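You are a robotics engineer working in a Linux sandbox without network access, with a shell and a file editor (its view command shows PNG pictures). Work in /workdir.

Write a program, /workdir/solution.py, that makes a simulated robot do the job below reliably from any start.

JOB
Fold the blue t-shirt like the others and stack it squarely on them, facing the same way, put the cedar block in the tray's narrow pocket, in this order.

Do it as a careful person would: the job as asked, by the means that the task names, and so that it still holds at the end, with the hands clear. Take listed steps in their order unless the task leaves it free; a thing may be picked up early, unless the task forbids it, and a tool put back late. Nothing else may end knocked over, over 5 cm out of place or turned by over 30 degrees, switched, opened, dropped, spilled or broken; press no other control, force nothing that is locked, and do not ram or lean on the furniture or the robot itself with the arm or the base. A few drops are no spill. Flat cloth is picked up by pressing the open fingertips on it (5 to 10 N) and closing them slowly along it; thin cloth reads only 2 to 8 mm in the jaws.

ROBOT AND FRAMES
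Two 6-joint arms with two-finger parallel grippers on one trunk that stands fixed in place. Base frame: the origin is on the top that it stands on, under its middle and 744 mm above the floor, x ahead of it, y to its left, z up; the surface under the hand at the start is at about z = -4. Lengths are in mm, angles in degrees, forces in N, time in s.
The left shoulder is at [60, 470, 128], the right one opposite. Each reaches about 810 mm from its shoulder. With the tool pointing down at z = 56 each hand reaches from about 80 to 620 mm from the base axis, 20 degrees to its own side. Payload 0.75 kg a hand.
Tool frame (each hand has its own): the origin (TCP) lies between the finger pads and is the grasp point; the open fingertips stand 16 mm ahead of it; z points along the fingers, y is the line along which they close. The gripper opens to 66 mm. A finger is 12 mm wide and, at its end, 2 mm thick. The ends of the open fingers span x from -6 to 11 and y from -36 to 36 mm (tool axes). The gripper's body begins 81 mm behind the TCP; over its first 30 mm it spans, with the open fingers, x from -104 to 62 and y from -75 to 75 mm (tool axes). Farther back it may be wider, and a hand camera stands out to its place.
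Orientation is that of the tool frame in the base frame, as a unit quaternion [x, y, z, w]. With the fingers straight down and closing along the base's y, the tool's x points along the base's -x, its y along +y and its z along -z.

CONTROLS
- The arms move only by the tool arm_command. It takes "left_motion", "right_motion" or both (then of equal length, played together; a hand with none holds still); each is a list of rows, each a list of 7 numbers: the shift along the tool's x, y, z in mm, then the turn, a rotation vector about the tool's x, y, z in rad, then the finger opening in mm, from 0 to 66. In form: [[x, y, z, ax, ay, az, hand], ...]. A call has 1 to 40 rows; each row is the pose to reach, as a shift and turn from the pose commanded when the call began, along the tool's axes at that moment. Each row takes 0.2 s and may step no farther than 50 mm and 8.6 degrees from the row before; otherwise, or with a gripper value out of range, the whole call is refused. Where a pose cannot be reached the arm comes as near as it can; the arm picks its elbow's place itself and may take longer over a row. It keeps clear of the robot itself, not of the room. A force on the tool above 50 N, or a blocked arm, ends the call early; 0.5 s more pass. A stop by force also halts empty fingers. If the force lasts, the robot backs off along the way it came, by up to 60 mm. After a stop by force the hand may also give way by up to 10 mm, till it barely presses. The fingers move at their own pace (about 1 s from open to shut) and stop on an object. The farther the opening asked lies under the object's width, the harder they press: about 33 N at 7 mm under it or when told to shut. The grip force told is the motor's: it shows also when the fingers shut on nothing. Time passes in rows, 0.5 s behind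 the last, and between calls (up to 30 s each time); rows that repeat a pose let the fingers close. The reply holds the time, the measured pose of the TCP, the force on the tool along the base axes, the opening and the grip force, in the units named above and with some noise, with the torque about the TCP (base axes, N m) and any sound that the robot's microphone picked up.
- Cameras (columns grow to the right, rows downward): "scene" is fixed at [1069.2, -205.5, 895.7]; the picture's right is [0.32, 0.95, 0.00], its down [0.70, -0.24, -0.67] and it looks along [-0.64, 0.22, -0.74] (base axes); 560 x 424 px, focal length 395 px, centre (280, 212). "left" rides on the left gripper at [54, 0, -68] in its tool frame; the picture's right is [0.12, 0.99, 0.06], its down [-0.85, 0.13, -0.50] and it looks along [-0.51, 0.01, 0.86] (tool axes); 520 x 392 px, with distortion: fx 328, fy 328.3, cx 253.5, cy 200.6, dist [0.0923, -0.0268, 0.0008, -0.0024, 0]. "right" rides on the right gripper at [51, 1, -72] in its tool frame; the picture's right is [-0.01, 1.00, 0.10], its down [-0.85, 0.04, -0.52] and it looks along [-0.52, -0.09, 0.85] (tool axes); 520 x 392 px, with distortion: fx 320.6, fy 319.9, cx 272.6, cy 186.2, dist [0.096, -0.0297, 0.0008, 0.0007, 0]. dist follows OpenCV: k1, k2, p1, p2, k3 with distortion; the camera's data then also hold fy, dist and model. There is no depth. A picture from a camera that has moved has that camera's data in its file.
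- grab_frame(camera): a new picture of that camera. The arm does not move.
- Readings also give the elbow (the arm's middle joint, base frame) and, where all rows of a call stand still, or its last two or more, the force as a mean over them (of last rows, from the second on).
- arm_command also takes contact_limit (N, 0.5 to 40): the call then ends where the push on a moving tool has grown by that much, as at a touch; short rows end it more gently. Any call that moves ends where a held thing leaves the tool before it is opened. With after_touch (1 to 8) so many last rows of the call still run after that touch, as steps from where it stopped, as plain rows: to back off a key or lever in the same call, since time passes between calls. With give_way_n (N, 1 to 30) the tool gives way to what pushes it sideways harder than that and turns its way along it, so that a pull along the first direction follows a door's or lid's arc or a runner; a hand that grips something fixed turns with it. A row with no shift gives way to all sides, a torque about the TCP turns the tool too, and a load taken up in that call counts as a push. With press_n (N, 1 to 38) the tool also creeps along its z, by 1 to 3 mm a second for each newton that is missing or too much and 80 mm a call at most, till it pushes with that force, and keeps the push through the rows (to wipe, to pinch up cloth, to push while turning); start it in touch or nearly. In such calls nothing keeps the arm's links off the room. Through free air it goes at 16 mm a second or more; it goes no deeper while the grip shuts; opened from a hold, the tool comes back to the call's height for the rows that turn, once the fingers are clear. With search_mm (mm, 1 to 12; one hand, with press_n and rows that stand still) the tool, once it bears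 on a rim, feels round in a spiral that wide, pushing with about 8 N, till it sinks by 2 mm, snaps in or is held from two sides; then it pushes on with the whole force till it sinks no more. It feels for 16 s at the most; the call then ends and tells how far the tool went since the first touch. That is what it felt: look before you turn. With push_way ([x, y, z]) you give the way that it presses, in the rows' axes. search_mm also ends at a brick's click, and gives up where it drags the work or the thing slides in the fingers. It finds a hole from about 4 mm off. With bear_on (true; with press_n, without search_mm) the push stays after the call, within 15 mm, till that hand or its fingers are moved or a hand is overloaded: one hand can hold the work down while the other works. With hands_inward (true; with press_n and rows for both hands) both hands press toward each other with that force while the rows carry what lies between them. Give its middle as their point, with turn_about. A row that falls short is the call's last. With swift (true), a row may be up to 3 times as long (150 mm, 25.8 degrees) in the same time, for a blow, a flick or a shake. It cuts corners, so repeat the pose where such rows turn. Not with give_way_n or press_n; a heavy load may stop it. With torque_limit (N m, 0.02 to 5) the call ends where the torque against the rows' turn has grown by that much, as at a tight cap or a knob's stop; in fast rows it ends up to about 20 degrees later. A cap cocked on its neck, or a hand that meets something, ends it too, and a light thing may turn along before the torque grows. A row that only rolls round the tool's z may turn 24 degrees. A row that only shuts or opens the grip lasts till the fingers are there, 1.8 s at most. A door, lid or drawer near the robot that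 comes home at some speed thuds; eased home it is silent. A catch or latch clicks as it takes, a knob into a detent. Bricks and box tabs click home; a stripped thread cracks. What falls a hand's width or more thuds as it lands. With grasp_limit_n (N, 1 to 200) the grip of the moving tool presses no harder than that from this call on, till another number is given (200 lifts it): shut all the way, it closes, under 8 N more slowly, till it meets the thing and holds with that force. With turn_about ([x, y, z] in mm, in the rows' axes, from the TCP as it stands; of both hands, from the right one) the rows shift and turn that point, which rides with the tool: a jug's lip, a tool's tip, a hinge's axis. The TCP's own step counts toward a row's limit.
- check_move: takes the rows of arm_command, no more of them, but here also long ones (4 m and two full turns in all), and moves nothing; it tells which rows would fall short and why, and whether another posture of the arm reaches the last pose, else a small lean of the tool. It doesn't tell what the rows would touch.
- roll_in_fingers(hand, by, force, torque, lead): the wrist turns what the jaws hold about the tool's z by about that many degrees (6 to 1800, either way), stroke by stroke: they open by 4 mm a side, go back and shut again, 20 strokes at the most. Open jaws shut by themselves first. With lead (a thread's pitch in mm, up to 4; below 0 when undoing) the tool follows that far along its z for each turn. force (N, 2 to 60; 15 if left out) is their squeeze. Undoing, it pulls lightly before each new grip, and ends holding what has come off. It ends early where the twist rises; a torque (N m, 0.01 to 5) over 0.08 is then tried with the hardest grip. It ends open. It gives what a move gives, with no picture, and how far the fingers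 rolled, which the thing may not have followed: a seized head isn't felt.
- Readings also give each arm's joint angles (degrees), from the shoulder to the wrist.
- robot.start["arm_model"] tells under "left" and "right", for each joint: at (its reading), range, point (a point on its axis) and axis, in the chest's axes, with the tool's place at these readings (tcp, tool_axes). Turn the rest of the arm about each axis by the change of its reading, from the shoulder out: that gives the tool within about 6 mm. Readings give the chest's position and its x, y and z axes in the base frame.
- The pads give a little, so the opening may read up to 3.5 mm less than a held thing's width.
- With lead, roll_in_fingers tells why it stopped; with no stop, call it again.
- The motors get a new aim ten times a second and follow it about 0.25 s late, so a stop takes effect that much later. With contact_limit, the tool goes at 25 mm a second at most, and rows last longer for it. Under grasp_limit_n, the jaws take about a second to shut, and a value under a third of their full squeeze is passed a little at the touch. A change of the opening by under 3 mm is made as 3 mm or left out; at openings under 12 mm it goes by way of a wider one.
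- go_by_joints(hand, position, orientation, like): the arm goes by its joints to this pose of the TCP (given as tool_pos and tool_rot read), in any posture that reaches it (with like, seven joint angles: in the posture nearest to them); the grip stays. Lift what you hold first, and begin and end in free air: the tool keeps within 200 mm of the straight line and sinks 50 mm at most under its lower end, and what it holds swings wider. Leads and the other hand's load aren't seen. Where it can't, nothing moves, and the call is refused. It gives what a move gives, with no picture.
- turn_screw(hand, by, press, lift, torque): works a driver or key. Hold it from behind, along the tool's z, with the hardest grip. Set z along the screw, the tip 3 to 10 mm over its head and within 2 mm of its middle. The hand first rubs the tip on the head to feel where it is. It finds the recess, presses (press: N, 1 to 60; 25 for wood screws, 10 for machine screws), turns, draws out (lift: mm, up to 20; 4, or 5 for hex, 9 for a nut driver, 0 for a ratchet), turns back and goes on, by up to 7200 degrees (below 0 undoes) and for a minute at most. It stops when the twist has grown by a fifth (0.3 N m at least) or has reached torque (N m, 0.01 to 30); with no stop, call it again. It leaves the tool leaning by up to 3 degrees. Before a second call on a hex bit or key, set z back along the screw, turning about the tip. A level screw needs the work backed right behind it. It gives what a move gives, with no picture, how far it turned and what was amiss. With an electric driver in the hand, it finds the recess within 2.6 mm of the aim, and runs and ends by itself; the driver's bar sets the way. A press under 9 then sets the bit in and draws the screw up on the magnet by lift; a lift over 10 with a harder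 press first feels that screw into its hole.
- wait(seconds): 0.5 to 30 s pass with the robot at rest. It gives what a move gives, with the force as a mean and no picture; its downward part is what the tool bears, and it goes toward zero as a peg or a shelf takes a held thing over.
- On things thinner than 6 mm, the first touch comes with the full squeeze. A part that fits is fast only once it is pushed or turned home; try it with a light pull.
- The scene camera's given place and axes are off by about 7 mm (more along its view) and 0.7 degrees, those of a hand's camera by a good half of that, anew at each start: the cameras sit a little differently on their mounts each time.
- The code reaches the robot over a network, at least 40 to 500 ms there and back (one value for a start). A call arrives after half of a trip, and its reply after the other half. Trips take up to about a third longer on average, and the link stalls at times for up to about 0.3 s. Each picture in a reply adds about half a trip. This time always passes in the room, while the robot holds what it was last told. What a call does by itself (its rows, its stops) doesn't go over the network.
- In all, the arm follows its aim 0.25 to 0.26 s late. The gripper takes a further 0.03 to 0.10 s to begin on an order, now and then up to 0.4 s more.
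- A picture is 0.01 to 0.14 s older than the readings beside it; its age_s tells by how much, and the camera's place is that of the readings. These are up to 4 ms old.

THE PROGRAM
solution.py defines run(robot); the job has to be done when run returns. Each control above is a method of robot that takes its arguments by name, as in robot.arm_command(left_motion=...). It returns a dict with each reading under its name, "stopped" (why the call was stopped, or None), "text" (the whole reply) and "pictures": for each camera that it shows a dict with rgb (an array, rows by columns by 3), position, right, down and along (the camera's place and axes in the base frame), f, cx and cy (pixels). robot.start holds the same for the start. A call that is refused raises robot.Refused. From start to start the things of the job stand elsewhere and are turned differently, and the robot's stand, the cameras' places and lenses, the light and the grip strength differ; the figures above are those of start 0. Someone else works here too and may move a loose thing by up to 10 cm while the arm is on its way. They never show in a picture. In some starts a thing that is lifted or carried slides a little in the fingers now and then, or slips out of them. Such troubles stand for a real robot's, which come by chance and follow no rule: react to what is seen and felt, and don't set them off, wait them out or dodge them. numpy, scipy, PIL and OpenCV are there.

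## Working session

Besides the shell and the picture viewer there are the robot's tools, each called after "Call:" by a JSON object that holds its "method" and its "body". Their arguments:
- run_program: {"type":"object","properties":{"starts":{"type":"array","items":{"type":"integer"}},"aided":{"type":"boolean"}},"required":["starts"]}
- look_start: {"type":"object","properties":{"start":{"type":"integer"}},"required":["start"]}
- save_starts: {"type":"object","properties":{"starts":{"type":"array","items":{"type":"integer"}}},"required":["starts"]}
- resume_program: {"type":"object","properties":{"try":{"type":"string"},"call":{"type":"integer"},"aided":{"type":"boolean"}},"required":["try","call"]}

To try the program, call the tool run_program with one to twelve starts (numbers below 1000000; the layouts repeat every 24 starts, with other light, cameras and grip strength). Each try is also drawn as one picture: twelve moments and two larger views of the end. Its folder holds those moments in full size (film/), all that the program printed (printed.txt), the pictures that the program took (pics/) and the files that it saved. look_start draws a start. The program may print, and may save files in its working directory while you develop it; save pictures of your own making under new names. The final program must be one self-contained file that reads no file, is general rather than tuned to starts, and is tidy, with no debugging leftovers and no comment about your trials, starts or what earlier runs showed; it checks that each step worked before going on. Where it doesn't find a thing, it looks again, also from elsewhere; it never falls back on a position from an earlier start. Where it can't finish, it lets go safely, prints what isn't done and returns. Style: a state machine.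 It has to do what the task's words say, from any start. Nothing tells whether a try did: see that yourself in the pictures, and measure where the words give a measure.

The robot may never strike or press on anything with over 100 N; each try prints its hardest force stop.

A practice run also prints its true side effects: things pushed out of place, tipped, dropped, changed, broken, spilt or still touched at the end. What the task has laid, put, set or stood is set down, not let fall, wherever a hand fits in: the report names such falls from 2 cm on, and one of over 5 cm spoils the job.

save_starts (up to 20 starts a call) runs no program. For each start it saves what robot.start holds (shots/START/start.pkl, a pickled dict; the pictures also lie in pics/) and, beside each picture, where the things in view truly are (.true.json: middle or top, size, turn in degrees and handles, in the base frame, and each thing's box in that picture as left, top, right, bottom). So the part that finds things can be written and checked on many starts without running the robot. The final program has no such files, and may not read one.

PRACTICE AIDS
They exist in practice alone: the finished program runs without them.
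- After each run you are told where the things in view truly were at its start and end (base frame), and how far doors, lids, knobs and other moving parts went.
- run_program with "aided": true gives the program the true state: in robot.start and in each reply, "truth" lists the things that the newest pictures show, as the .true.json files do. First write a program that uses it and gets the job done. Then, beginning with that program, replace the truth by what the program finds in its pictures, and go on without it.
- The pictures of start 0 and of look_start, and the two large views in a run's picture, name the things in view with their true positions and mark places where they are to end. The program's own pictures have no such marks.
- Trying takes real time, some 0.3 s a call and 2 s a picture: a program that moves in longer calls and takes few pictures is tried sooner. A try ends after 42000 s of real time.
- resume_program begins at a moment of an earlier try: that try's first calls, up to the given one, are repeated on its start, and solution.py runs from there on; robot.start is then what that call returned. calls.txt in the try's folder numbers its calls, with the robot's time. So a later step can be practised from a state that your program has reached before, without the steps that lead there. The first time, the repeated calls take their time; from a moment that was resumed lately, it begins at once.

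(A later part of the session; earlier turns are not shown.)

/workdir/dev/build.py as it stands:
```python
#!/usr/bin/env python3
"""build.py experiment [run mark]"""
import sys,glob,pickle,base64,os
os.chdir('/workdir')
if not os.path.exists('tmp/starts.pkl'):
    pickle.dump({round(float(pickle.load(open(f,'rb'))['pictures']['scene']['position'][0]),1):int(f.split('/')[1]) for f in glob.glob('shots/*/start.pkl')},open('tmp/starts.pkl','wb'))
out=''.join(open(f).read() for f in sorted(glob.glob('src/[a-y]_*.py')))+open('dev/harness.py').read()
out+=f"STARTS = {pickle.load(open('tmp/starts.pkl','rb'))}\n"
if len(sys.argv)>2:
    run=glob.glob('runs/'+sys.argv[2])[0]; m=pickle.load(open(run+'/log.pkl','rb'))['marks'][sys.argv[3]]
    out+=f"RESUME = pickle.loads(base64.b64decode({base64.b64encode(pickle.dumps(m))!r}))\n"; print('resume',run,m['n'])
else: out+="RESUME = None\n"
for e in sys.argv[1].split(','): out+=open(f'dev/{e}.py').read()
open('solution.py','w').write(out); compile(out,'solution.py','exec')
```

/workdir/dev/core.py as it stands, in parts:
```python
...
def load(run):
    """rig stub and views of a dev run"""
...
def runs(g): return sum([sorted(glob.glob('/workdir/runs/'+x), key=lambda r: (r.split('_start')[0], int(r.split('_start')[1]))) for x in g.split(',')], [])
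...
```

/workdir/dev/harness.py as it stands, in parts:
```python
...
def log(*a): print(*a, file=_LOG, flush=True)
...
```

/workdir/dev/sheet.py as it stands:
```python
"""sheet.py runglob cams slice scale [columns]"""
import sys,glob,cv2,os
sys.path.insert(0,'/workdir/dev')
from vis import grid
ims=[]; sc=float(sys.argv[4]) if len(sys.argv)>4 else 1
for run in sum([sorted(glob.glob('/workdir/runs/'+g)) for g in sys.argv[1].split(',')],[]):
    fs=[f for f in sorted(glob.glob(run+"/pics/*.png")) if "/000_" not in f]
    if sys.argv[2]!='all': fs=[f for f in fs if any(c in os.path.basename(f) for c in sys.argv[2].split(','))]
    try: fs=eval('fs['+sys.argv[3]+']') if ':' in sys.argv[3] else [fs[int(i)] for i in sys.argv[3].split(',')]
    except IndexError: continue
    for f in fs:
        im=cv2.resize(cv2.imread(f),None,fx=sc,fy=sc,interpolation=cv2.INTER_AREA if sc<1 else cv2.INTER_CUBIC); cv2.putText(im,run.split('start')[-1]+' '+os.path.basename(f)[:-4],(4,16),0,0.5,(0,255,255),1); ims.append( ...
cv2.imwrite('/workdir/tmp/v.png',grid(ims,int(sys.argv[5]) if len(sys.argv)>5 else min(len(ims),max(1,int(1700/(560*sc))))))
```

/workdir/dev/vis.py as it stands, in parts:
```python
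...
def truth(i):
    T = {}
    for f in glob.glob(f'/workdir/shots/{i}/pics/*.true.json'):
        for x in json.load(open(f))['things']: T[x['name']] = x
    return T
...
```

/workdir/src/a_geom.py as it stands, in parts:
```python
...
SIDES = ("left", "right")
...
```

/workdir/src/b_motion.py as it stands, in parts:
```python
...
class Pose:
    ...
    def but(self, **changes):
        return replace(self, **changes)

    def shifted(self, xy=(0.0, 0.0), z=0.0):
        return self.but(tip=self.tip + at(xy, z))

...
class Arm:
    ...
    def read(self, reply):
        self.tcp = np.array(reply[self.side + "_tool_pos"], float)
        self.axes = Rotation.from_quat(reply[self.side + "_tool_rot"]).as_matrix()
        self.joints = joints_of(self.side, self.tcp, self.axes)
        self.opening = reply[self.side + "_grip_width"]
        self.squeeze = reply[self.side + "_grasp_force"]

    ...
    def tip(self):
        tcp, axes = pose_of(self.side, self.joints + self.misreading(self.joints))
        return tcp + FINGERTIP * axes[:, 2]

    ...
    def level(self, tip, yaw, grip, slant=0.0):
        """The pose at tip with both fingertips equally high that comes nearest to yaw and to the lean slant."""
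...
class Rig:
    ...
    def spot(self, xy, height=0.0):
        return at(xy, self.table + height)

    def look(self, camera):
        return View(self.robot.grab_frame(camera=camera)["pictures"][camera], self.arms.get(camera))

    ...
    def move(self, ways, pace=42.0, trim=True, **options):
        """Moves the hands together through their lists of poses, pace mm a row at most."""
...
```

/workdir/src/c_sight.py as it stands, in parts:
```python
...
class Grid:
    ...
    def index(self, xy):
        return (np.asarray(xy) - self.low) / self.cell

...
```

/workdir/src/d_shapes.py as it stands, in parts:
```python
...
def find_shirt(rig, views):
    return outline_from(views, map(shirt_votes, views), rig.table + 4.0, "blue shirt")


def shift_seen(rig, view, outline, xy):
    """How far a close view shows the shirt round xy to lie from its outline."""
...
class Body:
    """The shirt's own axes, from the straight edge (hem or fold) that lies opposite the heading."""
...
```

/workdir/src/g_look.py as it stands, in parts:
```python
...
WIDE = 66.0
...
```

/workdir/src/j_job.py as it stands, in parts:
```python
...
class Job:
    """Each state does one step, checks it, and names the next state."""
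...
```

View /workdir/tmp/v.png

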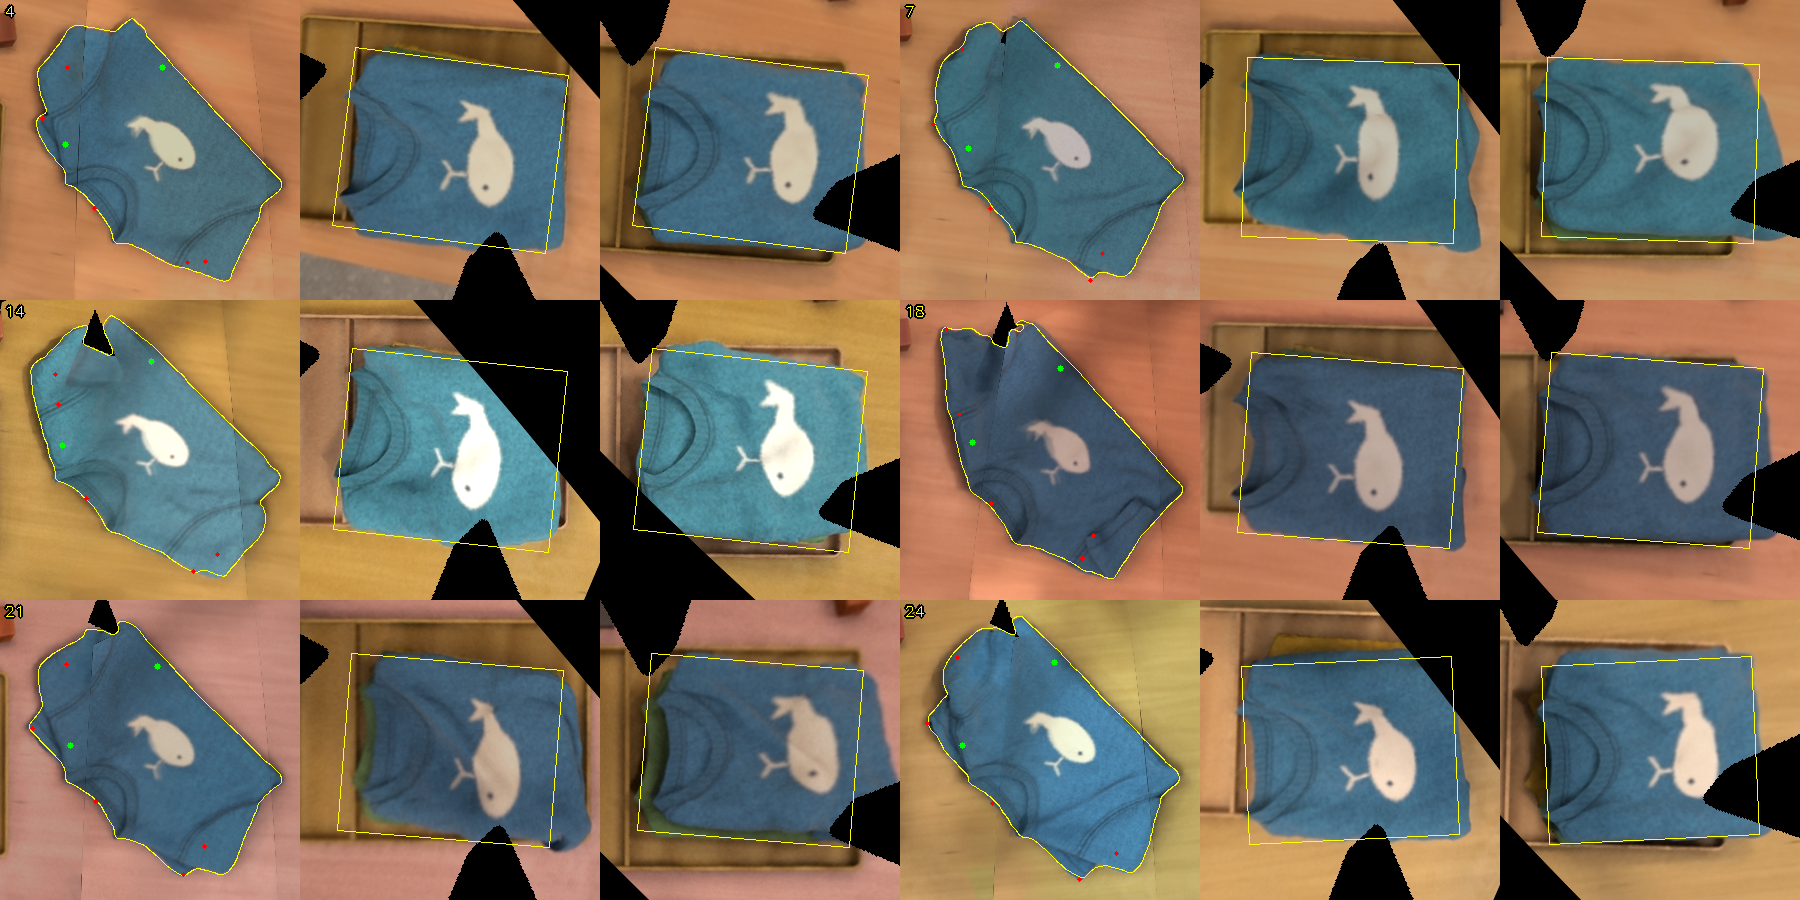

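```bash
cd /workdir && for s in 4 14 18 24 7 21; do echo "##### $s"; awk '/^== stack/{p=1} /^== check_stack/{p=0} p' runs/020_start$s/dev.txt | grep -v find_shirt | tail -n 17 | grep -v "rows=3 \|rows=1 "| cut -c1-150; done
```

```text
##### 4
    ~ shift_seen [ 1.5 -1.5]
    ~ shift_seen [0.  1.5]
    l [187.1 140.5  28.5] d=[ 0.4  0.8 -0.8] yaw=-51 lean=[ 11. -14.] F=[0.1, -0.3, 2.1] w=39.5 g=0.1
    r [290.5   9.8  29. ] d=[-3.8  1.7 -0.2] yaw=129 lean=[-11.  14.] F=[-0.7, 0.0, 2.0] w=39.5 g=0.0
[184] stack rows=2 t=266.4 real=866   
    l [186.3 139.1   8.3] d=[-0.4 -0.6 -0.9] yaw=-51 lean=[ 11. -14.] F=[1.5, -0.6, 2.7] w=39.5 g=0.0
    r [291.7   8.1   9.7] d=[-2.6 -0.1  0.4] yaw=129 lean=[-11.  14.] F=[0.4, 1.3, 1.7] w=39.5 g=0.0
[185] stack rows=6 t=268.6 real=896 {'press_n': 8.0}  
    l [189.9 136.2   3.2] d=[ 3.2 -3.5 -6.1] yaw=-51 lean=[ 11. -14.] F=[0.4, 2.9, 8.0] w=2.3 g=33.1
    r [293.7  13.1   3.6] d=[-0.6  4.9 -5.6] yaw=129 lean=[-11.  14.] F=[-1.9, -3.5, 9.6] w=4.4 g=32.6
[186] stack rows=18 t=272.8 real=951   
    l [ 283.1 -112.8  379.4] d=[ 0.4 -2.   0.1] yaw=-97 lean=[ 12. -55.] F=[-3.5, 8.3, -5.4] w=2.1 g=32.6
    r [ 280.2 -273.7  382.7] d=[12.4 -0.4 -1.6] yaw=83 lean=[ 2. 18.] F=[4.0, 2.3, 3.9] w=3.9 g=33.1
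[187] stack rows=21 t=277.6 real=1036   
    l [ 270.9 -111.4  126.9] d=[-0.9 -2.  -2.4] yaw=-97 lean=[  8. -19.] F=[0.1, 0.2, -2.4] w=24.2 g=0.1
    r [ 258.9 -270.   128. ] d=[ 9.1  1.  -1.3] yaw=83 lean=[12. 17.] F=[-0.5, -0.4, -3.1] w=23.9 g=0.0
##### 14
    ~ shift_seen [ 1.5 -3. ]
    ~ shift_seen [0. 0.]
    l [183.1 136.4  23. ] d=[ 0.1  0.8 -1.4] yaw=-47 lean=[ 12. -13.] F=[0.8, 0.9, 1.2] w=40.0 g=0.1
    r [296.8  15.5  23.4] d=[-1.8  0.4 -1. ] yaw=133 lean=[-12.  13.] F=[0.4, 1.3, 1.9] w=40.0 g=0.0
[221] stack rows=2 t=367.7 real=1530   
    l [182.9 136.6   4.8] d=[-0.1  0.9  0.4] yaw=-47 lean=[ 12. -13.] F=[0.7, -0.9, 2.4] w=40.0 g=0.0
    r [297.   15.8   4.6] d=[-1.6  0.7  0.2] yaw=133 lean=[-12.  13.] F=[0.3, 1.6, 1.9] w=40.0 g=0.1
[222] stack rows=6 t=370.9 real=1564 {'press_n': 8.0}  
    l [184.3 131.1  -0.1] d=[ 1.4 -4.6 -4.4] yaw=-47 lean=[ 12. -13.] F=[0.0, 1.0, 10.0] w=4.8 g=32.0
    r [298.6  20.6  -0.5] d=[ 0.1  5.5 -4.9] yaw=133 lean=[-12.  13.] F=[-2.5, -3.6, 9.2] w=4.8 g=31.9
[223] stack rows=18 t=375.2 real=1606   
    l [ 279.7 -102.2  372.3] d=[-0.3  0.7 -2. ] yaw=-96 lean=[ 11. -52.] F=[-3.9, 7.0, -6.0] w=4.3 g=31.7
    r [ 270.2 -264.7  375.2] d=[ 0.9 -1.1 -4.2] yaw=84 lean=[ 2. 18.] F=[3.6, 1.7, 3.5] w=4.3 g=31.7
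[224] stack rows=21 t=380.2 real=1682   
    l [ 269.4 -104.1  119.7] d=[ 0.3 -2.3 -4.7] yaw=-96 lean=[  8. -19.] F=[0.2, -1.2, -2.6] w=24.2 g=0.1
    r [ 252.  -261.   121.7] d=[ 0.6  0.8 -2.6] yaw=84 lean=[12. 17.] F=[0.1, 0.2, -4.0] w=24.4 g=0.0
##### 18
    ~ shift_seen [ 1.5 -1.5]
    ~ shift_seen [ 0.  -1.5]
    l [184.4 141.1  20.4] d=[ 0.5  1.3 -2. ] yaw=-50 lean=[ 12. -14.] F=[0.8, 0.5, 1.0] w=40.0 g=0.0
    r [283.7  18.7  22.8] d=[-2.4  1.1  0.4] yaw=130 lean=[-12.  14.] F=[1.1, 0.2, 1.7] w=39.6 g=0.0
[169] stack rows=2 t=260.1 real=894   
    l [184.6 140.2   2.7] d=[0.6 0.4 0.3] yaw=-50 lean=[ 12. -14.] F=[1.2, -0.6, 2.5] w=40.0 g=0.1
    r [283.8  18.9   2.8] d=[-2.3  1.3  0.4] yaw=130 lean=[-12.  14.] F=[0.3, 1.2, 2.5] w=39.6 g=0.0
[170] stack rows=6 t=263.3 real=942 {'press_n': 8.0}  
    l [185.6 136.5  -1.7] d=[ 1.7 -3.3 -4.1] yaw=-50 lean=[ 12. -14.] F=[0.8, 2.4, 9.3] w=4.0 g=30.4
    r [285.5  22.9  -1. ] d=[-0.5  5.3 -3.3] yaw=130 lean=[-12.  14.] F=[-2.3, -4.5, 9.7] w=4.0 g=31.0
[171] stack rows=18 t=267.6 real=1002   
    l [ 282.6 -116.5  372. ] d=[-2.  -1.  -2.4] yaw=-94 lean=[ 13. -55.] F=[-2.8, 8.1, -5.2] w=4.0 g=31.3
    r [ 281.8 -270.5  376.4] d=[ 2.4 -1.7 -3. ] yaw=86 lean=[ 1. 18.] F=[4.3, 2.3, 4.2] w=3.2 g=30.9
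[172] stack rows=21 t=272.5 real=1088   
    l [ 273.7 -115.9  120.7] d=[ 0.1 -1.2 -3.7] yaw=-94 lean=[  9. -20.] F=[0.5, -0.5, -2.8] w=23.8 g=0.0
    r [ 264.2 -269.1  123.1] d=[ 2.8 -1.6 -1.2] yaw=86 lean=[11. 17.] F=[-0.3, -0.1, -3.1] w=24.5 g=0.1
##### 24
    ~ shift_seen [ 3.  -1.5]
    ~ shift_seen [0. 0.]
    l [184.5 141.5  26.9] d=[-1.2  0.6 -1.3] yaw=-48 lean=[ 12. -13.] F=[0.2, -0.9, 2.0] w=40.0 g=0.0
    r [297.9  13.4  28.2] d=[-0.1  0.4  0. ] yaw=132 lean=[-12.  13.] F=[0.5, 1.3, 2.6] w=40.0 g=0.1
[167] stack rows=2 t=239.9 real=828   
    l [185.9 141.2   7.3] d=[ 0.2  0.3 -0.8] yaw=-48 lean=[ 12. -13.] F=[-0.6, -1.7, 2.5] w=40.0 g=0.0
    r [297.7  12.7   7.2] d=[-0.3 -0.3 -0.9] yaw=132 lean=[-12.  13.] F=[0.8, 1.6, 2.9] w=40.0 g=0.1
[168] stack rows=6 t=242.8 real=870 {'press_n': 8.0}  
    l [188.2 137.5   3.5] d=[ 2.5 -3.4 -4.6] yaw=-48 lean=[ 12. -13.] F=[-0.8, 2.0, 9.2] w=4.0 g=33.3
    r [298.8  19.2   2.8] d=[ 0.9  6.1 -5.3] yaw=132 lean=[-12.  13.] F=[3.1, 1.4, 11.7] w=4.0 g=33.0
[169] stack rows=17 t=246.8 real=925   
    l [ 272.4 -117.   377.7] d=[-2.1 -0.3 -2.4] yaw=-87 lean=[ 15. -56.] F=[-2.9, 9.2, -5.8] w=3.5 g=32.5
    r [ 288.8 -280.4  382.6] d=[ 0.5 -0.3 -2.5] yaw=93 lean=[-1. 18.] F=[3.8, 3.6, 5.0] w=3.8 g=33.1
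[170] stack rows=21 t=251.6 real=1010   
    l [ 266.1 -117.7  124.9] d=[ 2.6 -0.6 -5.2] yaw=-87 lean=[ 12. -19.] F=[-0.9, 1.0, -3.3] w=24.5 g=0.1
    r [ 269.8 -282.   127.6] d=[-0.6 -1.1 -2.5] yaw=93 lean=[ 9. 18.] F=[-0.5, -0.4, -3.6] w=23.8 g=0.0
##### 7
    ~ shift_seen [0. 0.]
    ~ shift_seen [1.5 1.5]
    l [190.2 138.2  29.7] d=[ 0.5  0.4 -1.2] yaw=-47 lean=[ 12. -13.] F=[0.6, -0.2, 3.1] w=40.0 g=0.1
    r [305.8  15.5  32.3] d=[-1.9  1.6  1.4] yaw=133 lean=[-12.  13.] F=[0.4, 0.7, 2.4] w=40.0 g=0.0
[168] stack rows=2 t=253.2 real=892   
    l [189.5 137.5  11.2] d=[-0.2 -0.4  0.2] yaw=-47 lean=[ 12. -13.] F=[0.7, -1.1, 2.4] w=40.0 g=0.0
    r [306.   14.8  10.5] d=[-1.7  0.9 -0.4] yaw=133 lean=[-12.  13.] F=[0.7, 0.3, 2.1] w=40.0 g=0.1
[169] stack rows=6 t=259.8 real=999 {'press_n': 8.0}  
    l [194.1 132.9   2.9] d=[ 4.4 -4.9 -8.1] yaw=-47 lean=[ 12. -13.] F=[0.2, 3.7, 9.8] w=3.6 g=32.8
    r [307.8  19.7   4.4] d=[ 0.1  5.8 -6.5] yaw=133 lean=[-12.  13.] F=[-0.3, -3.1, 9.7] w=3.6 g=11.0
[170] stack rows=18 t=264.1 real=1058   
    l [ 265.7 -117.6  379.8] d=[-0.5 -0.7 -1.1] yaw=-92 lean=[ 13. -56.] F=[-2.8, 7.5, -6.1] w=3.2 g=32.6
    r [ 268.4 -282.2  381.3] d=[ 1.2 -2.7 -4.7] yaw=88 lean=[ 1. 18.] F=[2.8, 2.6, 4.7] w=3.2 g=10.4
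[171] stack rows=21 t=268.9 real=1126   
    l [ 255.9 -117.6  126.9] d=[ 0.7 -1.  -4. ] yaw=-92 lean=[ 10. -19.] F=[-0.3, 0.1, -3.4] w=24.0 g=0.0
    r [ 250.4 -280.2  129.1] d=[ 1.3 -1.2 -1.8] yaw=88 lean=[11. 18.] F=[0.7, -0.8, -3.0] w=24.4 g=0.1
##### 21
    ~ shift_seen [ 3.  -1.5]
    ~ shift_seen [0. 0.]
    l [196.2 133.7  26.7] d=[-1.5 -0.4 -0.1] yaw=-48 lean=[ 12. -13.] F=[-0.2, -0.6, 2.1] w=40.0 g=0.0
    r [305.4  13.8  26. ] d=[ 0.4  1.2 -0.8] yaw=132 lean=[-12.  13.] F=[1.2, 0.5, 2.5] w=39.6 g=0.0
[168] stack rows=2 t=288.1 real=850   
    l [197.7 134.1   7.8] d=[ 0.  -0.1  1. ] yaw=-48 lean=[ 12. -13.] F=[-0.2, -0.9, 2.9] w=40.0 g=0.1
    r [304.9  12.4   6.6] d=[-0.1 -0.2 -0.3] yaw=132 lean=[-12.  13.] F=[-0.2, 0.4, 2.0] w=39.6 g=0.0
[169] stack rows=6 t=294.9 real=949 {'press_n': 8.0}  
    l [201.4 130.    2.6] d=[ 3.7 -4.1 -4.2] yaw=-48 lean=[ 12. -13.] F=[-1.1, 1.2, 10.5] w=3.9 g=26.5
    r [306.7  18.7  -0.1] d=[ 1.7  6.1 -7. ] yaw=132 lean=[-12.  13.] F=[1.1, 1.1, 9.8] w=4.0 g=8.1
[170] stack rows=18 t=299.3 real=1010   
    l [ 259.4 -127.6  377.7] d=[-2.3 -0.3 -1.1] yaw=-95 lean=[ 12. -57.] F=[-3.9, 8.3, -6.0] w=3.8 g=25.7
    r [ 256.8 -283.8  381.9] d=[ 1.3 -1.2 -2. ] yaw=85 lean=[ 1. 18.] F=[3.2, 3.0, 3.2] w=3.6 g=6.4
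[171] stack rows=21 t=304.3 real=1094   
    l [ 254.9 -126.4  127.1] d=[ 4.1  0.1 -1.8] yaw=-95 lean=[  9. -21.] F=[0.0, 0.5, -2.1] w=23.7 g=0.1
    r [ 237.1 -282.   130.1] d=[-0.6 -0.8  1.3] yaw=85 lean=[11. 17.] F=[-0.3, 0.0, -2.6] w=23.7 g=0.1
```

```bash
cd /workdir && ls runs | sed 's/_start.*//' | uniq -c | tr '\n' ' '; for r in runs/01[4-7]_*; do echo "$r $(awk '/^== stack/{p=1} p' $r/dev.txt | grep -A5 press_n | grep -E '^    [lr] ' | sed 's/.*w=//; s/ g=.*//' | tr '\n' ' ')"; done; ls dev
```

```text
      1 002       1 004       1 005       1 006       1 007       1 008       1 009       1 010       3 011       6 012      10 013       6 014      10 015      10 016      12 017      12 018       1 019      12 020 runs/014_start0 
runs/014_start1 
runs/014_start13 
runs/014_start23 
runs/014_start5 
runs/014_start9 
runs/015_start0 4.0 4.7 3.7 4.7 
runs/015_start1 5.0 3.2 3.0 3.0 
runs/015_start13 4.2 6.6 4.1 6.5 
runs/015_start14 3.2 3.6 3.2 3.1 
runs/015_start2 3.5 4.6 3.5 4.6 
runs/015_start20 4.3 4.1 3.6 3.8 
runs/015_start21 4.5 3.8 4.3 3.6 
runs/015_start3 
runs/015_start4 4.4 2.6 4.2 2.3 
runs/015_start7 4.0 4.4 3.2 4.4 
runs/016_start0 
runs/016_start1 
runs/016_start13 
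runs/016_start14 3.8 4.3 3.5 
runs/016_start2 3.5 1.7 3.2 
runs/016_start20 4.6 3.8 4.1 
runs/016_start21 4.5 3.9 3.9 
runs/016_start3 3.9 2.8 3.5 
runs/016_start4 4.2 3.6 3.9 
runs/016_start7 
runs/017_start24 
runs/017_start29 
runs/017_start30 
runs/017_start32 
runs/017_start33 
runs/017_start34 
runs/017_start35 
runs/017_start36 
runs/017_start39 
runs/017_start40 
runs/017_start42 
runs/017_start47 
ba.py
ba2.py
build.py
core.py
crops.py
e1.py
e2.py
e3.py
e4.py
e5.py
e6.py
e7.py
e8.py
fake.py
harness.py
kin.py
lib0.py
nocloth.py
piles.py
probe.py
sheet.py
show.sh
stacks.py
steps.py
tops.py
vis.py
x1.py
x2.py
x3.py
x4.py
x5.py
x6.py
x7.py
```

```bash
cd /workdir && python3 - <<'E'
import sys; sys.path.insert(0,'dev')
from core import *
for run in runs('015*,016*,020*'):
    L=pickle.load(open(run+'/log.pkl','rb')); C=L.get('calls')
    if not C: continue
    out=[]
    for i,(n,lab,kw,rep) in enumerate(C):
        if 'press_n' in kw:
            out.append(f"{lab[:3]} {rep['time']-C[i-1][3]['time']:.1f}s "+' '.join(f"{rep[h+'_grip_width']}/{rep[h+'_grasp_force']:.0f}" for h in SIDES if h+'_motion' in kw))
    print(run[-11:],' | '.join(out))
L=pickle.load(open('runs/020_start7/log.pkl','rb'))
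for n,lab,kw,rep in L['calls']:
    if n==169: print(rep['text']); print(np.array(kw['right_motion']))
E
```

```text
/015_start0 dra 3.3s 5.0/33 | spr 6.6s 4.0/5 6.2/33 | rel 2.3s 3.1/33 2.5/33 | sid 2.4s 2.8/33 2.8/33 | sta 6.6s 4.0/13 4.7/32
/015_start1 dra 3.6s 5.2/29 | spr 6.6s 3.2/11 6.5/18 | rel 2.5s 3.0/29 2.5/29 | sid 6.6s 2.0/28 2.5/6 | sta 6.6s 5.0/4 3.2/29
/015_start2 dra 2.4s 4.1/33 | spr 2.6s 1.7/33 2.6/33 | rel 6.5s 7.8/4 5.5/3 | sid 6.6s 5.8/6 3.8/6 | sta 3.0s 3.5/33 4.6/33
/015_start3 dra 2.8s 7.6/19 | spr 6.6s 6.0/3 7.6/20 | rel 6.7s 3.5/22 7.4/10
/015_start4 dra 3.2s 4.7/33 | spr 2.4s 2.3/33 4.7/33 | rel 6.5s 5.2/5 4.4/20 | sid 5.6s 2.9/30 2.9/33 | sta 6.6s 4.4/12 2.6/5
/015_start7 dra 3.2s 5.2/33 | spr 6.8s 2.8/33 7.2/12 | rel 2.6s 3.6/33 2.4/33 | sid 2.6s 2.4/33 3.2/33 | sta 6.6s 4.0/9 4.4/10
015_start13 dra 3.0s 7.7/23 | spr 6.8s 5.3/4 6.3/10 | rel 2.6s 2.4/30 3.2/30 | sid 6.9s 6.0/4 3.1/30 | sta 6.8s 4.2/8 6.6/18
015_start14 dra 6.7s 6.2/16 | spr 2.9s 2.9/23 7.6/26 | rel 6.7s 2.9/32 4.1/9 | sid 6.7s 2.0/32 6.2/3 | sta 6.7s 3.2/32 3.6/11
015_start20 dra 2.9s 6.7/17 | spr 3.3s 2.9/24 4.8/23 | rel 6.7s 7.0/4 7.2/4 | sid 6.8s 5.0/4 3.6/8 | sta 6.8s 4.3/7 4.1/24
015_start21 dra 6.8s 7.0/11 | spr 3.4s 3.4/26 6.8/26 | rel 2.6s 2.7/26 2.7/26 | sid 3.6s 3.1/26 3.8/19 | sta 3.2s 4.5/26 3.8/26
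/016_start0 dra 2.4s 4.3/33 | spr 6.7s 2.5/7 6.5/17
/016_start1 dra 6.7s 5.2/4 | spr 2.6s 3.2/29 5.8/20 | hal 6.6s 6.8/3 3.8/6
/016_start2 dra 2.3s 4.3/33 | spr 6.6s 3.8/8 5.2/7 | rel 2.4s 2.3/32 2.6/33 | hal 6.6s 6.7/4 3.5/33 | sta 3.0s 3.5/33 1.7/33
/016_start3 dra 2.3s 4.8/23 | spr 6.6s 4.1/14 7.6/6 | hal 6.6s 3.5/23 7.4/3 | sta 3.2s 3.9/23 2.8/23
/016_start4 dra 2.3s 4.7/33 | spr 2.3s 3.1/33 3.9/33 | rel 2.3s 3.1/33 3.4/33 | hal 6.6s 3.4/33 4.4/7 | sta 6.6s 4.2/8 3.6/33
/016_start7 dra 2.2s 0.8/34
016_start13 dra 2.7s 4.4/31 | spr 3.2s 3.1/28 4.2/30 | hal 2.6s 3.7/30 2.4/30
016_start14 dra 2.5s 2.0/32 | spr 6.6s 2.9/32 5.5/4 | rel 2.5s 2.7/31 2.5/32 | hal 6.7s 4.8/6 2.5/26 | sta 6.6s 3.8/11 4.3/32
016_start20 dra 2.4s 4.3/24 | spr 6.7s 4.6/5 6.7/3 | rel 2.6s 2.2/24 2.9/24 | hal 6.7s 4.6/4 3.4/24 | sta 6.7s 4.6/5 3.8/9
016_start21 dra 3.2s 4.9/26 | spr 6.9s 3.4/26 5.5/6 | hal 6.8s 3.2/26 6.9/4 | sta 6.9s 4.5/8 3.9/8
/020_start4 dra 2.2s 4.4/33 | spr 6.6s 3.1/33 6.5/7 | lay 2.2s 2.3/34 3.4/33 | hal 6.6s 4.4/4 2.9/29 | sta 2.2s 2.3/33 4.4/33
/020_start5 dra 2.6s 4.8/20 | spr 7.0s 3.4/21 6.4/3 | lay 2.8s 2.2/21 2.8/21 | spr 6.9s 7.0/13 5.3/4
/020_start6 dra 2.5s 4.1/31 | spr 3.0s 3.0/31 4.1/31 | lay 2.6s 2.4/31 2.6/31 | hal 6.8s 3.7/20 7.2/5 | spr 2.4s 3.2/31 4.1/31 | spr 6.8s 3.4/31 5.8/4
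/020_start7 dra 6.6s 5.6/7 | spr 6.6s 3.2/33 4.8/10 | lay 2.5s 3.6/33 2.4/33 | hal 6.6s 6.0/5 6.0/4 | sta 6.6s 3.6/33 3.6/11
/020_start8 dra 2.2s 4.7/33 | spr 6.6s 3.2/33 6.8/4 | lay 2.4s 2.5/33 2.5/33 | hal 6.6s 7.9/4 6.1/4 | spr 6.6s 7.2/6 2.9/16 | spr 2.6s 0.0/26 2.5/33
020_start10 dra 2.3s 4.7/30 | spr 3.2s 2.9/31 3.6/27 | lay 2.4s 2.3/30 2.9/30
020_start11 dra 2.3s 0.0/22 | dra 6.7s 7.8/6 | spr 3.3s 3.3/28 4.4/28 | lay 2.8s 2.6/28 2.6/28 | spr 3.6s 3.7/28 3.0/26 | lay 2.6s 2.6/28 3.7/28 | spr 6.6s 6.7/5 4.4/6 | lay 2.7s 2.2/28 2.6/28
020_start14 dra 6.7s 7.6/5 | spr 6.7s 5.2/4 3.9/32 | lay 2.5s 2.2/32 2.5/32 | spr 6.7s 6.2/5 7.4/4 | lay 2.3s 3.2/32 3.4/32 | spr 6.6s 7.3/4 6.6/4 | lay 6.6s 2.2/32 4.3/6 | hal 6.6s 4.1/4 7.6/4 | sta 3.2s 4.8/32 4.8/32
020_start18 dra 2.4s 4.0/31 | spr 6.6s 2.9/31 6.5/5 | lay 2.5s 2.2/32 2.9/31 | hal 6.7s 5.4/3 7.2/4 | sta 3.2s 4.0/30 4.0/31
020_start21 dra 6.7s 6.2/8 | spr 2.4s 3.2/26 4.2/26 | lay 2.6s 2.9/25 3.0/26 | hal 6.8s 3.6/8 7.0/4 | sta 6.8s 3.9/26 4.0/8
020_start23 dra 2.4s 4.2/33 | spr 3.2s 3.0/33 4.2/33 | lay 2.4s 3.0/34 3.0/32 | hal 6.5s 4.8/8 6.3/3 | spr 6.6s 4.2/5 0.0/5 | spr 2.2s 3.3/33 1.8/33
020_start24 dra 6.6s 6.2/4 | spr 6.5s 3.2/33 5.5/4 | lay 2.4s 2.5/33 3.2/33 | hal 2.6s 3.2/33 3.5/33 | sta 2.9s 4.0/33 4.0/33
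time: 259.8
left_tool_pos: [185.1, 128.2, 19.7]
left_tool_rot: [0.412, 0.894, -0.073, 0.161]
left_wrist_force: [0.2, 3.7, 9.8]
left_mean force: [0.14, 2.56, 9.58]
left_moment: [0.01, -0.09, 0.05]
left_grip_width: 3.6
left_grasp_force: 32.8
left_joint angles: [74.6, 5.7, 0.0, 129.6, -19.1, 27.5, 40.7]
left_elbow: [84.1, 384.1, 421.1]
right_tool_pos: [309.9, 5.6, 13.9]
right_tool_rot: [0.917, -0.375, -0.128, -0.056]
right_wrist_force: [-0.3, -3.1, 9.7]
right_mean force: [-0.65, -2.03, 8.88]
right_moment: [-0.07, 0.01, -0.06]
right_grip_width: 3.6
right_grasp_force: 11.0
right_joint angles: [56.5, 41.3, 0.0, 69.8, 17.2, 66.3, -85.7]
right_elbow: [193.9, -267.9, 314.2]
left joints allow a turn about the tool's z of: [210.0, -130.0]
right joints allow a turn about the tool's z of: [260.0, -90.0]
chest position: [-0.1, -0.1, 128.0]
chest axes: [[1.0, 0.0, 0.0002], [0.0, 1.0, 0.0001], [-0.0002, -0.0001, 1.0]]
[[ 1.2 -0.3 -0.6 -0.  -0.   0.  40. ]
 [ 1.2 -0.3 -0.6 -0.   0.   0.  40. ]
 [ 1.2 -0.3 -0.6 -0.   0.   0.  40. ]
 [ 1.2 -0.3 -0.6 -0.   0.   0.  40. ]
 [ 1.2 -0.3 -0.6 -0.   0.   0.  40. ]
 [ 1.2 -0.3 -0.6 -0.   0.   0.   0. ]]
```

```bash
cd /workdir && cat > dev/g1.py <<'E'
_pinch = pinch
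def pinch(rig, outline, spots, *a, **k):
    _pinch(rig, outline, spots, *a, **k)
    def weak(): return [s for s in spots if rig.arms[s].squeeze < 16]
    def say(t): print(t, [(rig.arms[s].opening, rig.arms[s].squeeze) for s in spots])
    say('first')
    if weak(): rig.move({s: [rig.arms[s].pose] for s in weak()}, trim=False, grasp_limit_n=200); say('limit200')
    if weak(): rig.move({s: [rig.arms[s].pose] for s in weak()}, trim=False, grasp_limit_n=30); say('limit30')
    if weak(): rig.move({s: [rig.arms[s].pose.but(grip=g) for g in (0.5, 0.0)] for s in weak()}, trim=False, grasp_limit_n=200); say('0.5,0')
    if weak(): rig.move({s: [rig.arms[s].pose.but(grip=g) for g in (3.2, 0.0)] for s in weak()}, trim=False); say('3.2,0')
Job.return_tray = lambda s: 'done'
E
python3 dev/build.py g1,probe 020_start7 stack
```

```text
resume runs/020_start7 157
```

Call:
{"method": "resume_program", "body": {"try": "020_start7", "call": 157, "aided": true}}

```text
start 7: the program ran to its end; ended at 301 s after 27 calls; force stops 0; side effects: linen tray was pushed out of place; picture: runs/021_start7/film.png
truly, at the start (base frame, mm): blue whale t-shirt middle [611.0, 355.0, 28.0], its own corners (two of the hem, then the upper outer ends) [[582.0, 336.0, 6.0], [609.0, 335.0, -1.0], [688.0, 285.0, -2.0], [560.0, 445.0, -1.0]], the middle of its top edge [649.0, 382.0, -1.0], 21% lying open; cedar block middle [449.0, 430.0, 8.0], turned 146.0 degrees; tray's narrow pocket top [327.0, -396.0, 2.0], turned 88.0 degrees
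truly, at the end (base frame, mm): blue whale t-shirt middle [347.0, -182.0, 59.0], its own corners (two of the hem, then the upper outer ends) [[288.0, -192.0, 49.0], [350.0, -167.0, 59.0], [392.0, -245.0, 49.0], [283.0, -200.0, 43.0]], the middle of its top edge [330.0, -317.0, 44.0], 26% lying open; cedar block middle [129.0, -86.0, 8.0], turned 5.0 degrees; tray's narrow pocket top [331.0, -364.0, 2.0], turned 179.0 degrees; folded green t-shirt middle [340.0, -215.0, 31.0]; folded yellow t-shirt middle [338.0, -213.0, 12.0]; bamboo wardrobe tray middle [333.0, -246.0, 5.0], turned 179.0 degrees
first [(3.6, 32.8), (3.6, 11.2)]
limit200 [(3.6, 33.0), (3.6, 11.2)]
limit30 [(3.6, 33.3), (3.6, 11.0)]
0.5,0 [(3.6, 33.2), (3.6, 11.8)]
3.2,0 [(3.6, 32.7), (3.6, 11.3)]
Not done: the cedar block is not in the tray's narrow pocket; the tray is not back in its place
```

```bash
cd /workdir && grep -A16 press_n runs/021_start7/dev.txt | cut -c1-160; grep -h -B1 -A3 "press_n" runs/00[5-9]*/dev.txt runs/00[5-9]*/printed.txt 2>/dev/null | cut -c1-160 | head -60; grep -n "press_n" dev/e*.py dev/x*.py dev/steps.py dev/lib0.py | cut -c1-220
```

```text
[169] stack rows=6 t=258.5 real=125 {'press_n': 8.0}  
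    l [195.  134.5   2.8] d=[ 5.1 -3.8 -8.1] yaw=-47 lean=[ 12. -13.] F=[-0.1, 3.7, 9.4] w=3.6 g=32.8
    r [308.9  18.9   4.4] d=[ 0.9  5.8 -6.5] yaw=133 lean=[-12.  13.] F=[1.6, 0.1, 10.5] w=3.6 g=11.2
[170] stack rows=1 t=259.3 real=143 {'grasp_limit_n': 200}  
    r [308.9  18.9   4.4] d=[3.5 3.3 6.5] yaw=133 lean=[-12.  13.] F=[0.8, 0.2, 10.5] w=3.6 g=11.2
[171] stack rows=1 t=260.1 real=159 {'grasp_limit_n': 30}  
    r [308.9  18.9   4.4] d=[3.5 3.3 6.5] yaw=133 lean=[-12.  13.] F=[0.3, -1.4, 10.2] w=3.6 g=11.0
[172] stack rows=2 t=270.7 real=316 {'grasp_limit_n': 200}  
    r [308.9  18.9   4.4] d=[3.5 3.3 6.5] yaw=133 lean=[-12.  13.] F=[2.0, -0.5, 9.6] w=3.6 g=11.8
[173] stack rows=2 t=276.5 real=386   
    r [308.9  18.9   4.4] d=[3.5 3.3 6.5] yaw=133 lean=[-12.  13.] F=[2.0, 0.4, 10.3] w=3.6 g=11.3
[174] stack rows=19 t=281.0 real=431   
    l [ 267.2 -117.5  379. ] d=[ 1.  -0.5 -1.9] yaw=-92 lean=[ 13. -56.] F=[-3.6, 8.7, -5.3] w=3.2 g=33.2
    r [ 267.2 -282.4  380.8] d=[ 0.1 -1.  -5.1] yaw=88 lean=[ 1. 18.] F=[2.5, 2.7, 4.1] w=3.2 g=10.8
[175] stack rows=21 t=285.8 real=498   
    l [ 255.8 -117.1  126.6] d=[ 0.5 -0.5 -4.4] yaw=-92 lean=[ 10. -19.] F=[0.0, -0.3, -1.9] w=24.4 g=0.0
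    r [ 250.5 -281.5  128.8] d=[ 1.4 -0.7 -2.1] yaw=88 lean=[11. 18.] F=[-0.1, -0.7, -2.7] w=24.4 g=0.0
dev/e1.py:11:        r = d.move(left=[(None, None, None, 8)], press_n=7); print(r['text'])
dev/e1.py:12:        r = d.move(left=[(None, None, 0, 8)], press_n=7); print(r['text'])
dev/lib0.py:81:            if rep['stopped'] or 'press_n' in kw:
dev/lib0.py:102:    d.move(**{h: [(None, None, w, 2), (None, None, 0, 8)]}, press_n=press, tag='pinch')
dev/lib0.py:111:    d.move(**{h: [(None, None, w, 5), (None, None, 0, close)] for h in spec}, press_n=press, tag='pinch')
dev/lib0.py:149:    d.move(**{h: [(None, None, w, 4), (d.cmd[h][0]+[*s[2], 0], None, 12, 3), (None, None, 0)] for h, s in spec.items()}, press_n=press, tag='pinch')
dev/lib0.py:175:    d.move(**{h: [(None, None, w, 5), (None, None, 0)] for h, s in spec.items()}, press_n=press, tag='pinch')
```

```bash
cd /workdir && cat > tmp/p10.py <<'E'
import sys; sys.path.insert(0,'dev')
from core import *
for run in runs(sys.argv[1]):
    rig,V,L=load(run); C=L.get('calls') or []
    P=[(n,kw,rep) for n,lab,kw,rep in C if 'press_n' in kw and lab.startswith('stack')]
    if not P: continue
    n,kw,rep=P[-1]
    W=[v for v in V if v.n<n and v.truth.get('blue whale t-shirt')]; t=W[-1].truth['blue whale t-shirt']
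    W=[v for v in V if v.n<n and v.arm and v.position[2]>300][-4:]
    o=find_shirt(rig,W); b=Body(o,-45)
    loc=lambda p: np.round([(np.array(p[:2])-b.origin)@b.along,(np.array(p[:2])-b.origin)@b.across])
    rig.right.read(rep); rig.left.read(rep)
    e=[v for v in V if v.n>n and v.truth.get('blue whale t-shirt')][0:6][-1].truth['blue whale t-shirt']
    print(run[-11:],'pinch',loc(rig.right.tip),'hem',loc(t['own_corners'][0]),loc(t['own_corners'][1]),'neck',loc(t['neck']),rep['right_grip_width'],rep['right_grasp_force'],'| end hem-neck',[round(c[1]-e['neck'][1]) for c in e['own_corners'][:2]])
E
python3 tmp/p10.py '016*,020*'; python3 dev/sheet.py 021_start7 all 4:10 1 3
```

```text
/016_start2 pinch [205. -77.] hem [210. 146.] [ 177. -129.] neck [232.   5.] 1.7 33.0 | end hem-neck [139, 143]
/016_start3 pinch [196. -81.] hem [165. 150.] [ 178. -128.] neck [214.   1.] 2.8 23.0 | end hem-neck [75, 27]
/016_start4 pinch [195. -76.] hem [156. 161.] [ 178. -128.] neck [226.   2.] 3.6 32.8 | end hem-neck [44, 38]
016_start14 pinch [188. -78.] hem [200. 155.] [ 172. -153.] neck [216.   4.] 4.3 31.8 | end hem-neck [17, 19]
016_start20 pinch [194. -76.] hem [189. 172.] [ 191. -139.] neck [222.   6.] 3.8 8.6 | end hem-neck [228, 276]
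016_start21 pinch [158. -79.] hem [151. 202.] [238. -68.] neck [173.  -1.] 3.9 8.3 | end hem-neck [0, -49]
/020_start4 pinch [183. -83.] hem [171. 149.] [ 188. -137.] neck [218.   6.] 4.4 32.6 | end hem-neck [22, 16]
/020_start7 pinch [182. -80.] hem [199. 164.] [ 195. -145.] neck [223.  -6.] 3.6 11.0 | end hem-neck [108, 150]
020_start14 pinch [181. -84.] hem [188. 167.] [ 148. -132.] neck [217. -12.] 4.8 31.9 | end hem-neck [27, 65]
020_start18 pinch [172. -85.] hem [175. 136.] [ 162. -129.] neck [215.  -8.] 4.0 31.0 | end hem-neck [37, 29]
020_start21 pinch [177. -80.] hem [195. 153.] [ 200. -141.] neck [210.  -6.] 4.0 8.1 | end hem-neck [121, 105]
020_start24 pinch [184. -82.] hem [204. 162.] [ 202. -142.] neck [215.   1.] 4.0 33.0 | end hem-neck [23, -4]
```

View /workdir/tmp/v.png

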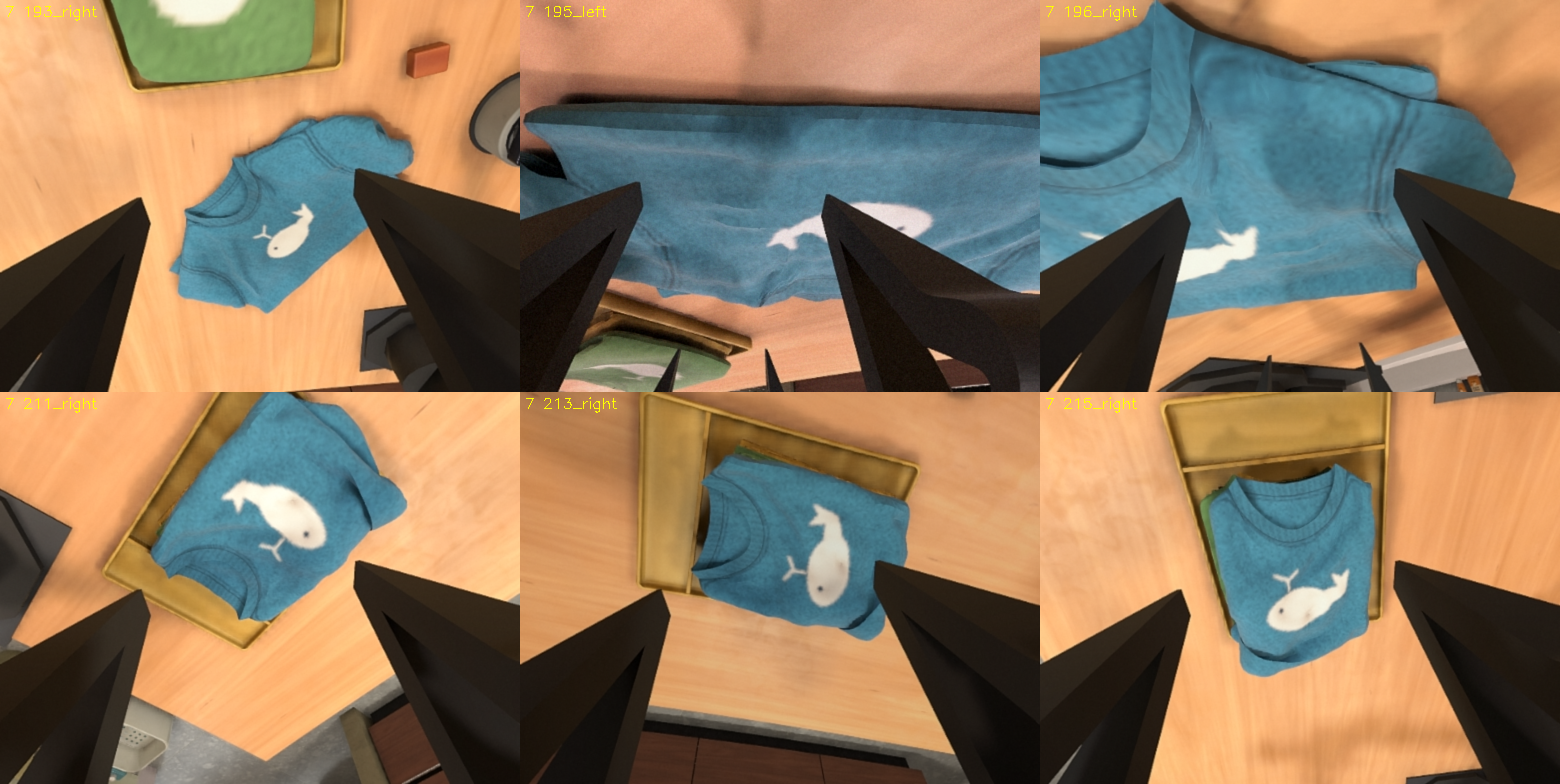

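```bash
cd /workdir && cat > dev/g2.py <<'E'
def pinch(rig, outline, spots, opening=36.0, slant=0.0, press=6.0, flat=True):
    low = {side: rig.arms[side].level(rig.spot(xy, 11), yaw, WIDE, slant) for side, (xy, yaw) in spots.items()}
    rig.move({side: [pose.shifted(z=130), pose.shifted(z=45)] for side, pose in low.items()})
    low = {side: pose.shifted(flat * shift_seen(rig, rig.look(side), outline, pose.tip[:2])).but(grip=opening) for side, pose in low.items()}
    rig.move({side: [pose.shifted(z=40), pose.shifted(z=30), pose.shifted(z=20)] for side, pose in low.items()})
    rig.move({side: [pose] for side, pose in low.items()}, pace=15)
    def go(gs, **k):
        r = rig.move({s: [rig.arms[s].pose.but(grip=float(g)) for g in gs] for s in spots}, trim=False, **k)
        print(gs[-1], k.get('press_n'), r['time'], *[f"{rig.arms[s].opening}/{rig.arms[s].squeeze} z{rig.arms[s].tip[2]-rig.table:.1f}" for s in spots])
    go([40]*5, press_n=8)
    for g in (28, 18, 13, 9, 5, 0): go([g], press_n=8)
    go([14], press_n=8); go([0], press_n=8)
    go([30], press_n=8); go([0], press_n=8)
    go([40]*4, press_n=14); go([0], press_n=14)
    go([40]*4, press_n=20); go([0], press_n=20)
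Job.return_tray = lambda s: 'done'
E
python3 dev/build.py g2,probe 020_start7 stack
```

```text
resume runs/020_start7 157
```

Call:
{"method": "resume_program", "body": {"try": "020_start7", "call": 157, "aided": true}}

```text
start 7: the program ran to its end; ended at 325 s after 59 calls; force stops 0; side effects: linen tray was pushed out of place; picture: runs/022_start7/film.png
truly, at the start (base frame, mm): blue whale t-shirt middle [611.0, 355.0, 28.0], its own corners (two of the hem, then the upper outer ends) [[582.0, 336.0, 6.0], [609.0, 335.0, -1.0], [688.0, 285.0, -2.0], [560.0, 445.0, -1.0]], the middle of its top edge [649.0, 382.0, -1.0], 21% lying open; cedar block middle [449.0, 430.0, 8.0], turned 146.0 degrees; tray's narrow pocket top [327.0, -396.0, 2.0], turned 88.0 degrees
truly, at the end (base frame, mm): blue whale t-shirt middle [296.0, 119.0, 5.0], its own corners (two of the hem, then the upper outer ends) [[472.0, 179.0, -1.0], [280.0, -37.0, 4.0], [169.0, -15.0, -2.0], [433.0, 195.0, 3.0]], the middle of its top edge [376.0, 37.0, -1.0], 48% lying open; cedar block middle [129.0, -86.0, 8.0], turned 5.0 degrees; tray's narrow pocket top [331.0, -364.0, 2.0], turned 179.0 degrees; folded green t-shirt middle [340.0, -215.0, 32.0]; bamboo wardrobe tray middle [333.0, -246.0, 5.0], turned 179.0 degrees; folded yellow t-shirt middle [338.0, -213.0, 12.0]
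40 8 253.5 40.0/0.0 z3.0 40.0/0.1 z4.7
28 8 254.8 26.4/0.0 z3.1 28.4/0.1 z4.3
18 8 256.8 17.2/0.1 z3.3 16.8/2.5 z4.3
stack: a move ended early: stopped in row 1 (right hand): the held thing left the tool; the commanded pose is now the measured one
40 8 280.9 39.6/0.1 z4.0 39.6/0.2 z4.2
28 8 282.2 27.2/1.6 z4.2 26.4/1.5 z4.2
18 8 283.2 17.6/2.1 z4.2 17.2/2.4 z4.1
13 8 284.5 11.6/2.9 z4.2 12.0/1.8 z4.4
stack: a move ended early: stopped in row 1 (left hand): the held thing left the tool; the commanded pose is now the measured one
40 8 308.2 39.6/0.1 z3.6 40.0/0.2 z4.3
28 8 309.5 27.6/0.9 z4.2 28.0/0.0 z4.3
18 8 311.2 18.0/1.0 z3.8 16.4/1.6 z4.1
13 8 312.9 12.0/2.0 z3.9 12.0/2.4 z4.3
stack: a move ended early: stopped in row 1 (left hand): the held thing left the tool; the commanded pose is now the measured one
Not done: the blue shirt is not folded squarely on the pile; the cedar block is not in the tray's narrow pocket; the tray is not back in its place
```

```bash
cd /workdir && python3 - <<'E'
s=open('dev/g2.py').read()
i=s.index("    go([40]*5, press_n=8)")
s=s[:i]+'''    go([40]*5+[0], press_n=8)
    go([14, 0], press_n=8)
    go([30, 0], press_n=8)
    go([40]*4+[0], press_n=14)
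    go([40]*4+[0], press_n=20)
Job.return_tray = lambda s: 'done'
Job.TRIES['stack'] = 1
'''
open('dev/g2.py','w').write(s)
E
python3 dev/build.py g2,probe 020_start7 stack
```

```text
resume runs/020_start7 157
```

Call:
{"method": "resume_program", "body": {"try": "020_start7", "call": 157, "aided": true}}

```text
start 7: the program ran to its end; ended at 302 s after 27 calls; force stops 0; side effects: linen tray was pushed out of place; picture: runs/023_start7/film.png
truly, at the start (base frame, mm): blue whale t-shirt middle [611.0, 355.0, 28.0], its own corners (two of the hem, then the upper outer ends) [[582.0, 336.0, 6.0], [609.0, 335.0, -1.0], [688.0, 285.0, -2.0], [560.0, 445.0, -1.0]], the middle of its top edge [649.0, 382.0, -1.0], 21% lying open; cedar block middle [449.0, 430.0, 8.0], turned 146.0 degrees; tray's narrow pocket top [327.0, -396.0, 2.0], turned 88.0 degrees
truly, at the end (base frame, mm): blue whale t-shirt middle [342.0, -192.0, 54.0], its own corners (two of the hem, then the upper outer ends) [[328.0, -255.0, 43.0], [325.0, -284.0, 43.0], [391.0, -241.0, 56.0], [281.0, -190.0, 42.0]], the middle of its top edge [319.0, -303.0, 48.0], 25% lying open; cedar block middle [129.0, -86.0, 8.0], turned 5.0 degrees; tray's narrow pocket top [331.0, -364.0, 2.0], turned 179.0 degrees; folded green t-shirt middle [340.0, -215.0, 31.0]; folded yellow t-shirt middle [338.0, -213.0, 12.0]; bamboo wardrobe tray middle [333.0, -246.0, 5.0], turned 179.0 degrees
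0 8 258.5 4.0/33.0 z3.2 4.0/10.0 z4.5
0 8 264.2 4.0/33.1 z3.0 4.4/6.8 z4.4
0 8 270.4 4.0/32.8 z2.9 4.0/13.5 z4.5
0 14 273.9 4.0/32.7 z3.2 4.0/32.8 z4.2
0 20 277.1 4.0/33.4 z3.0 4.4/33.4 z4.1
Not done: the cedar block is not in the tray's narrow pocket; the tray is not back in its place
```

```bash
cd /workdir && python3 - <<'E'
s=open('dev/g2.py').read()
i=s.index("    go([40]*5+[0], press_n=8)")
s=s[:i]+'''    go([40]*5+[0], press_n=16)
Job.return_tray = lambda s: 'done'
Job.TRIES['stack'] = 1
'''
open('dev/g2.py','w').write(s)
E
python3 dev/build.py g2,probe 020_start7 stack
```

```text
resume runs/020_start7 157
```

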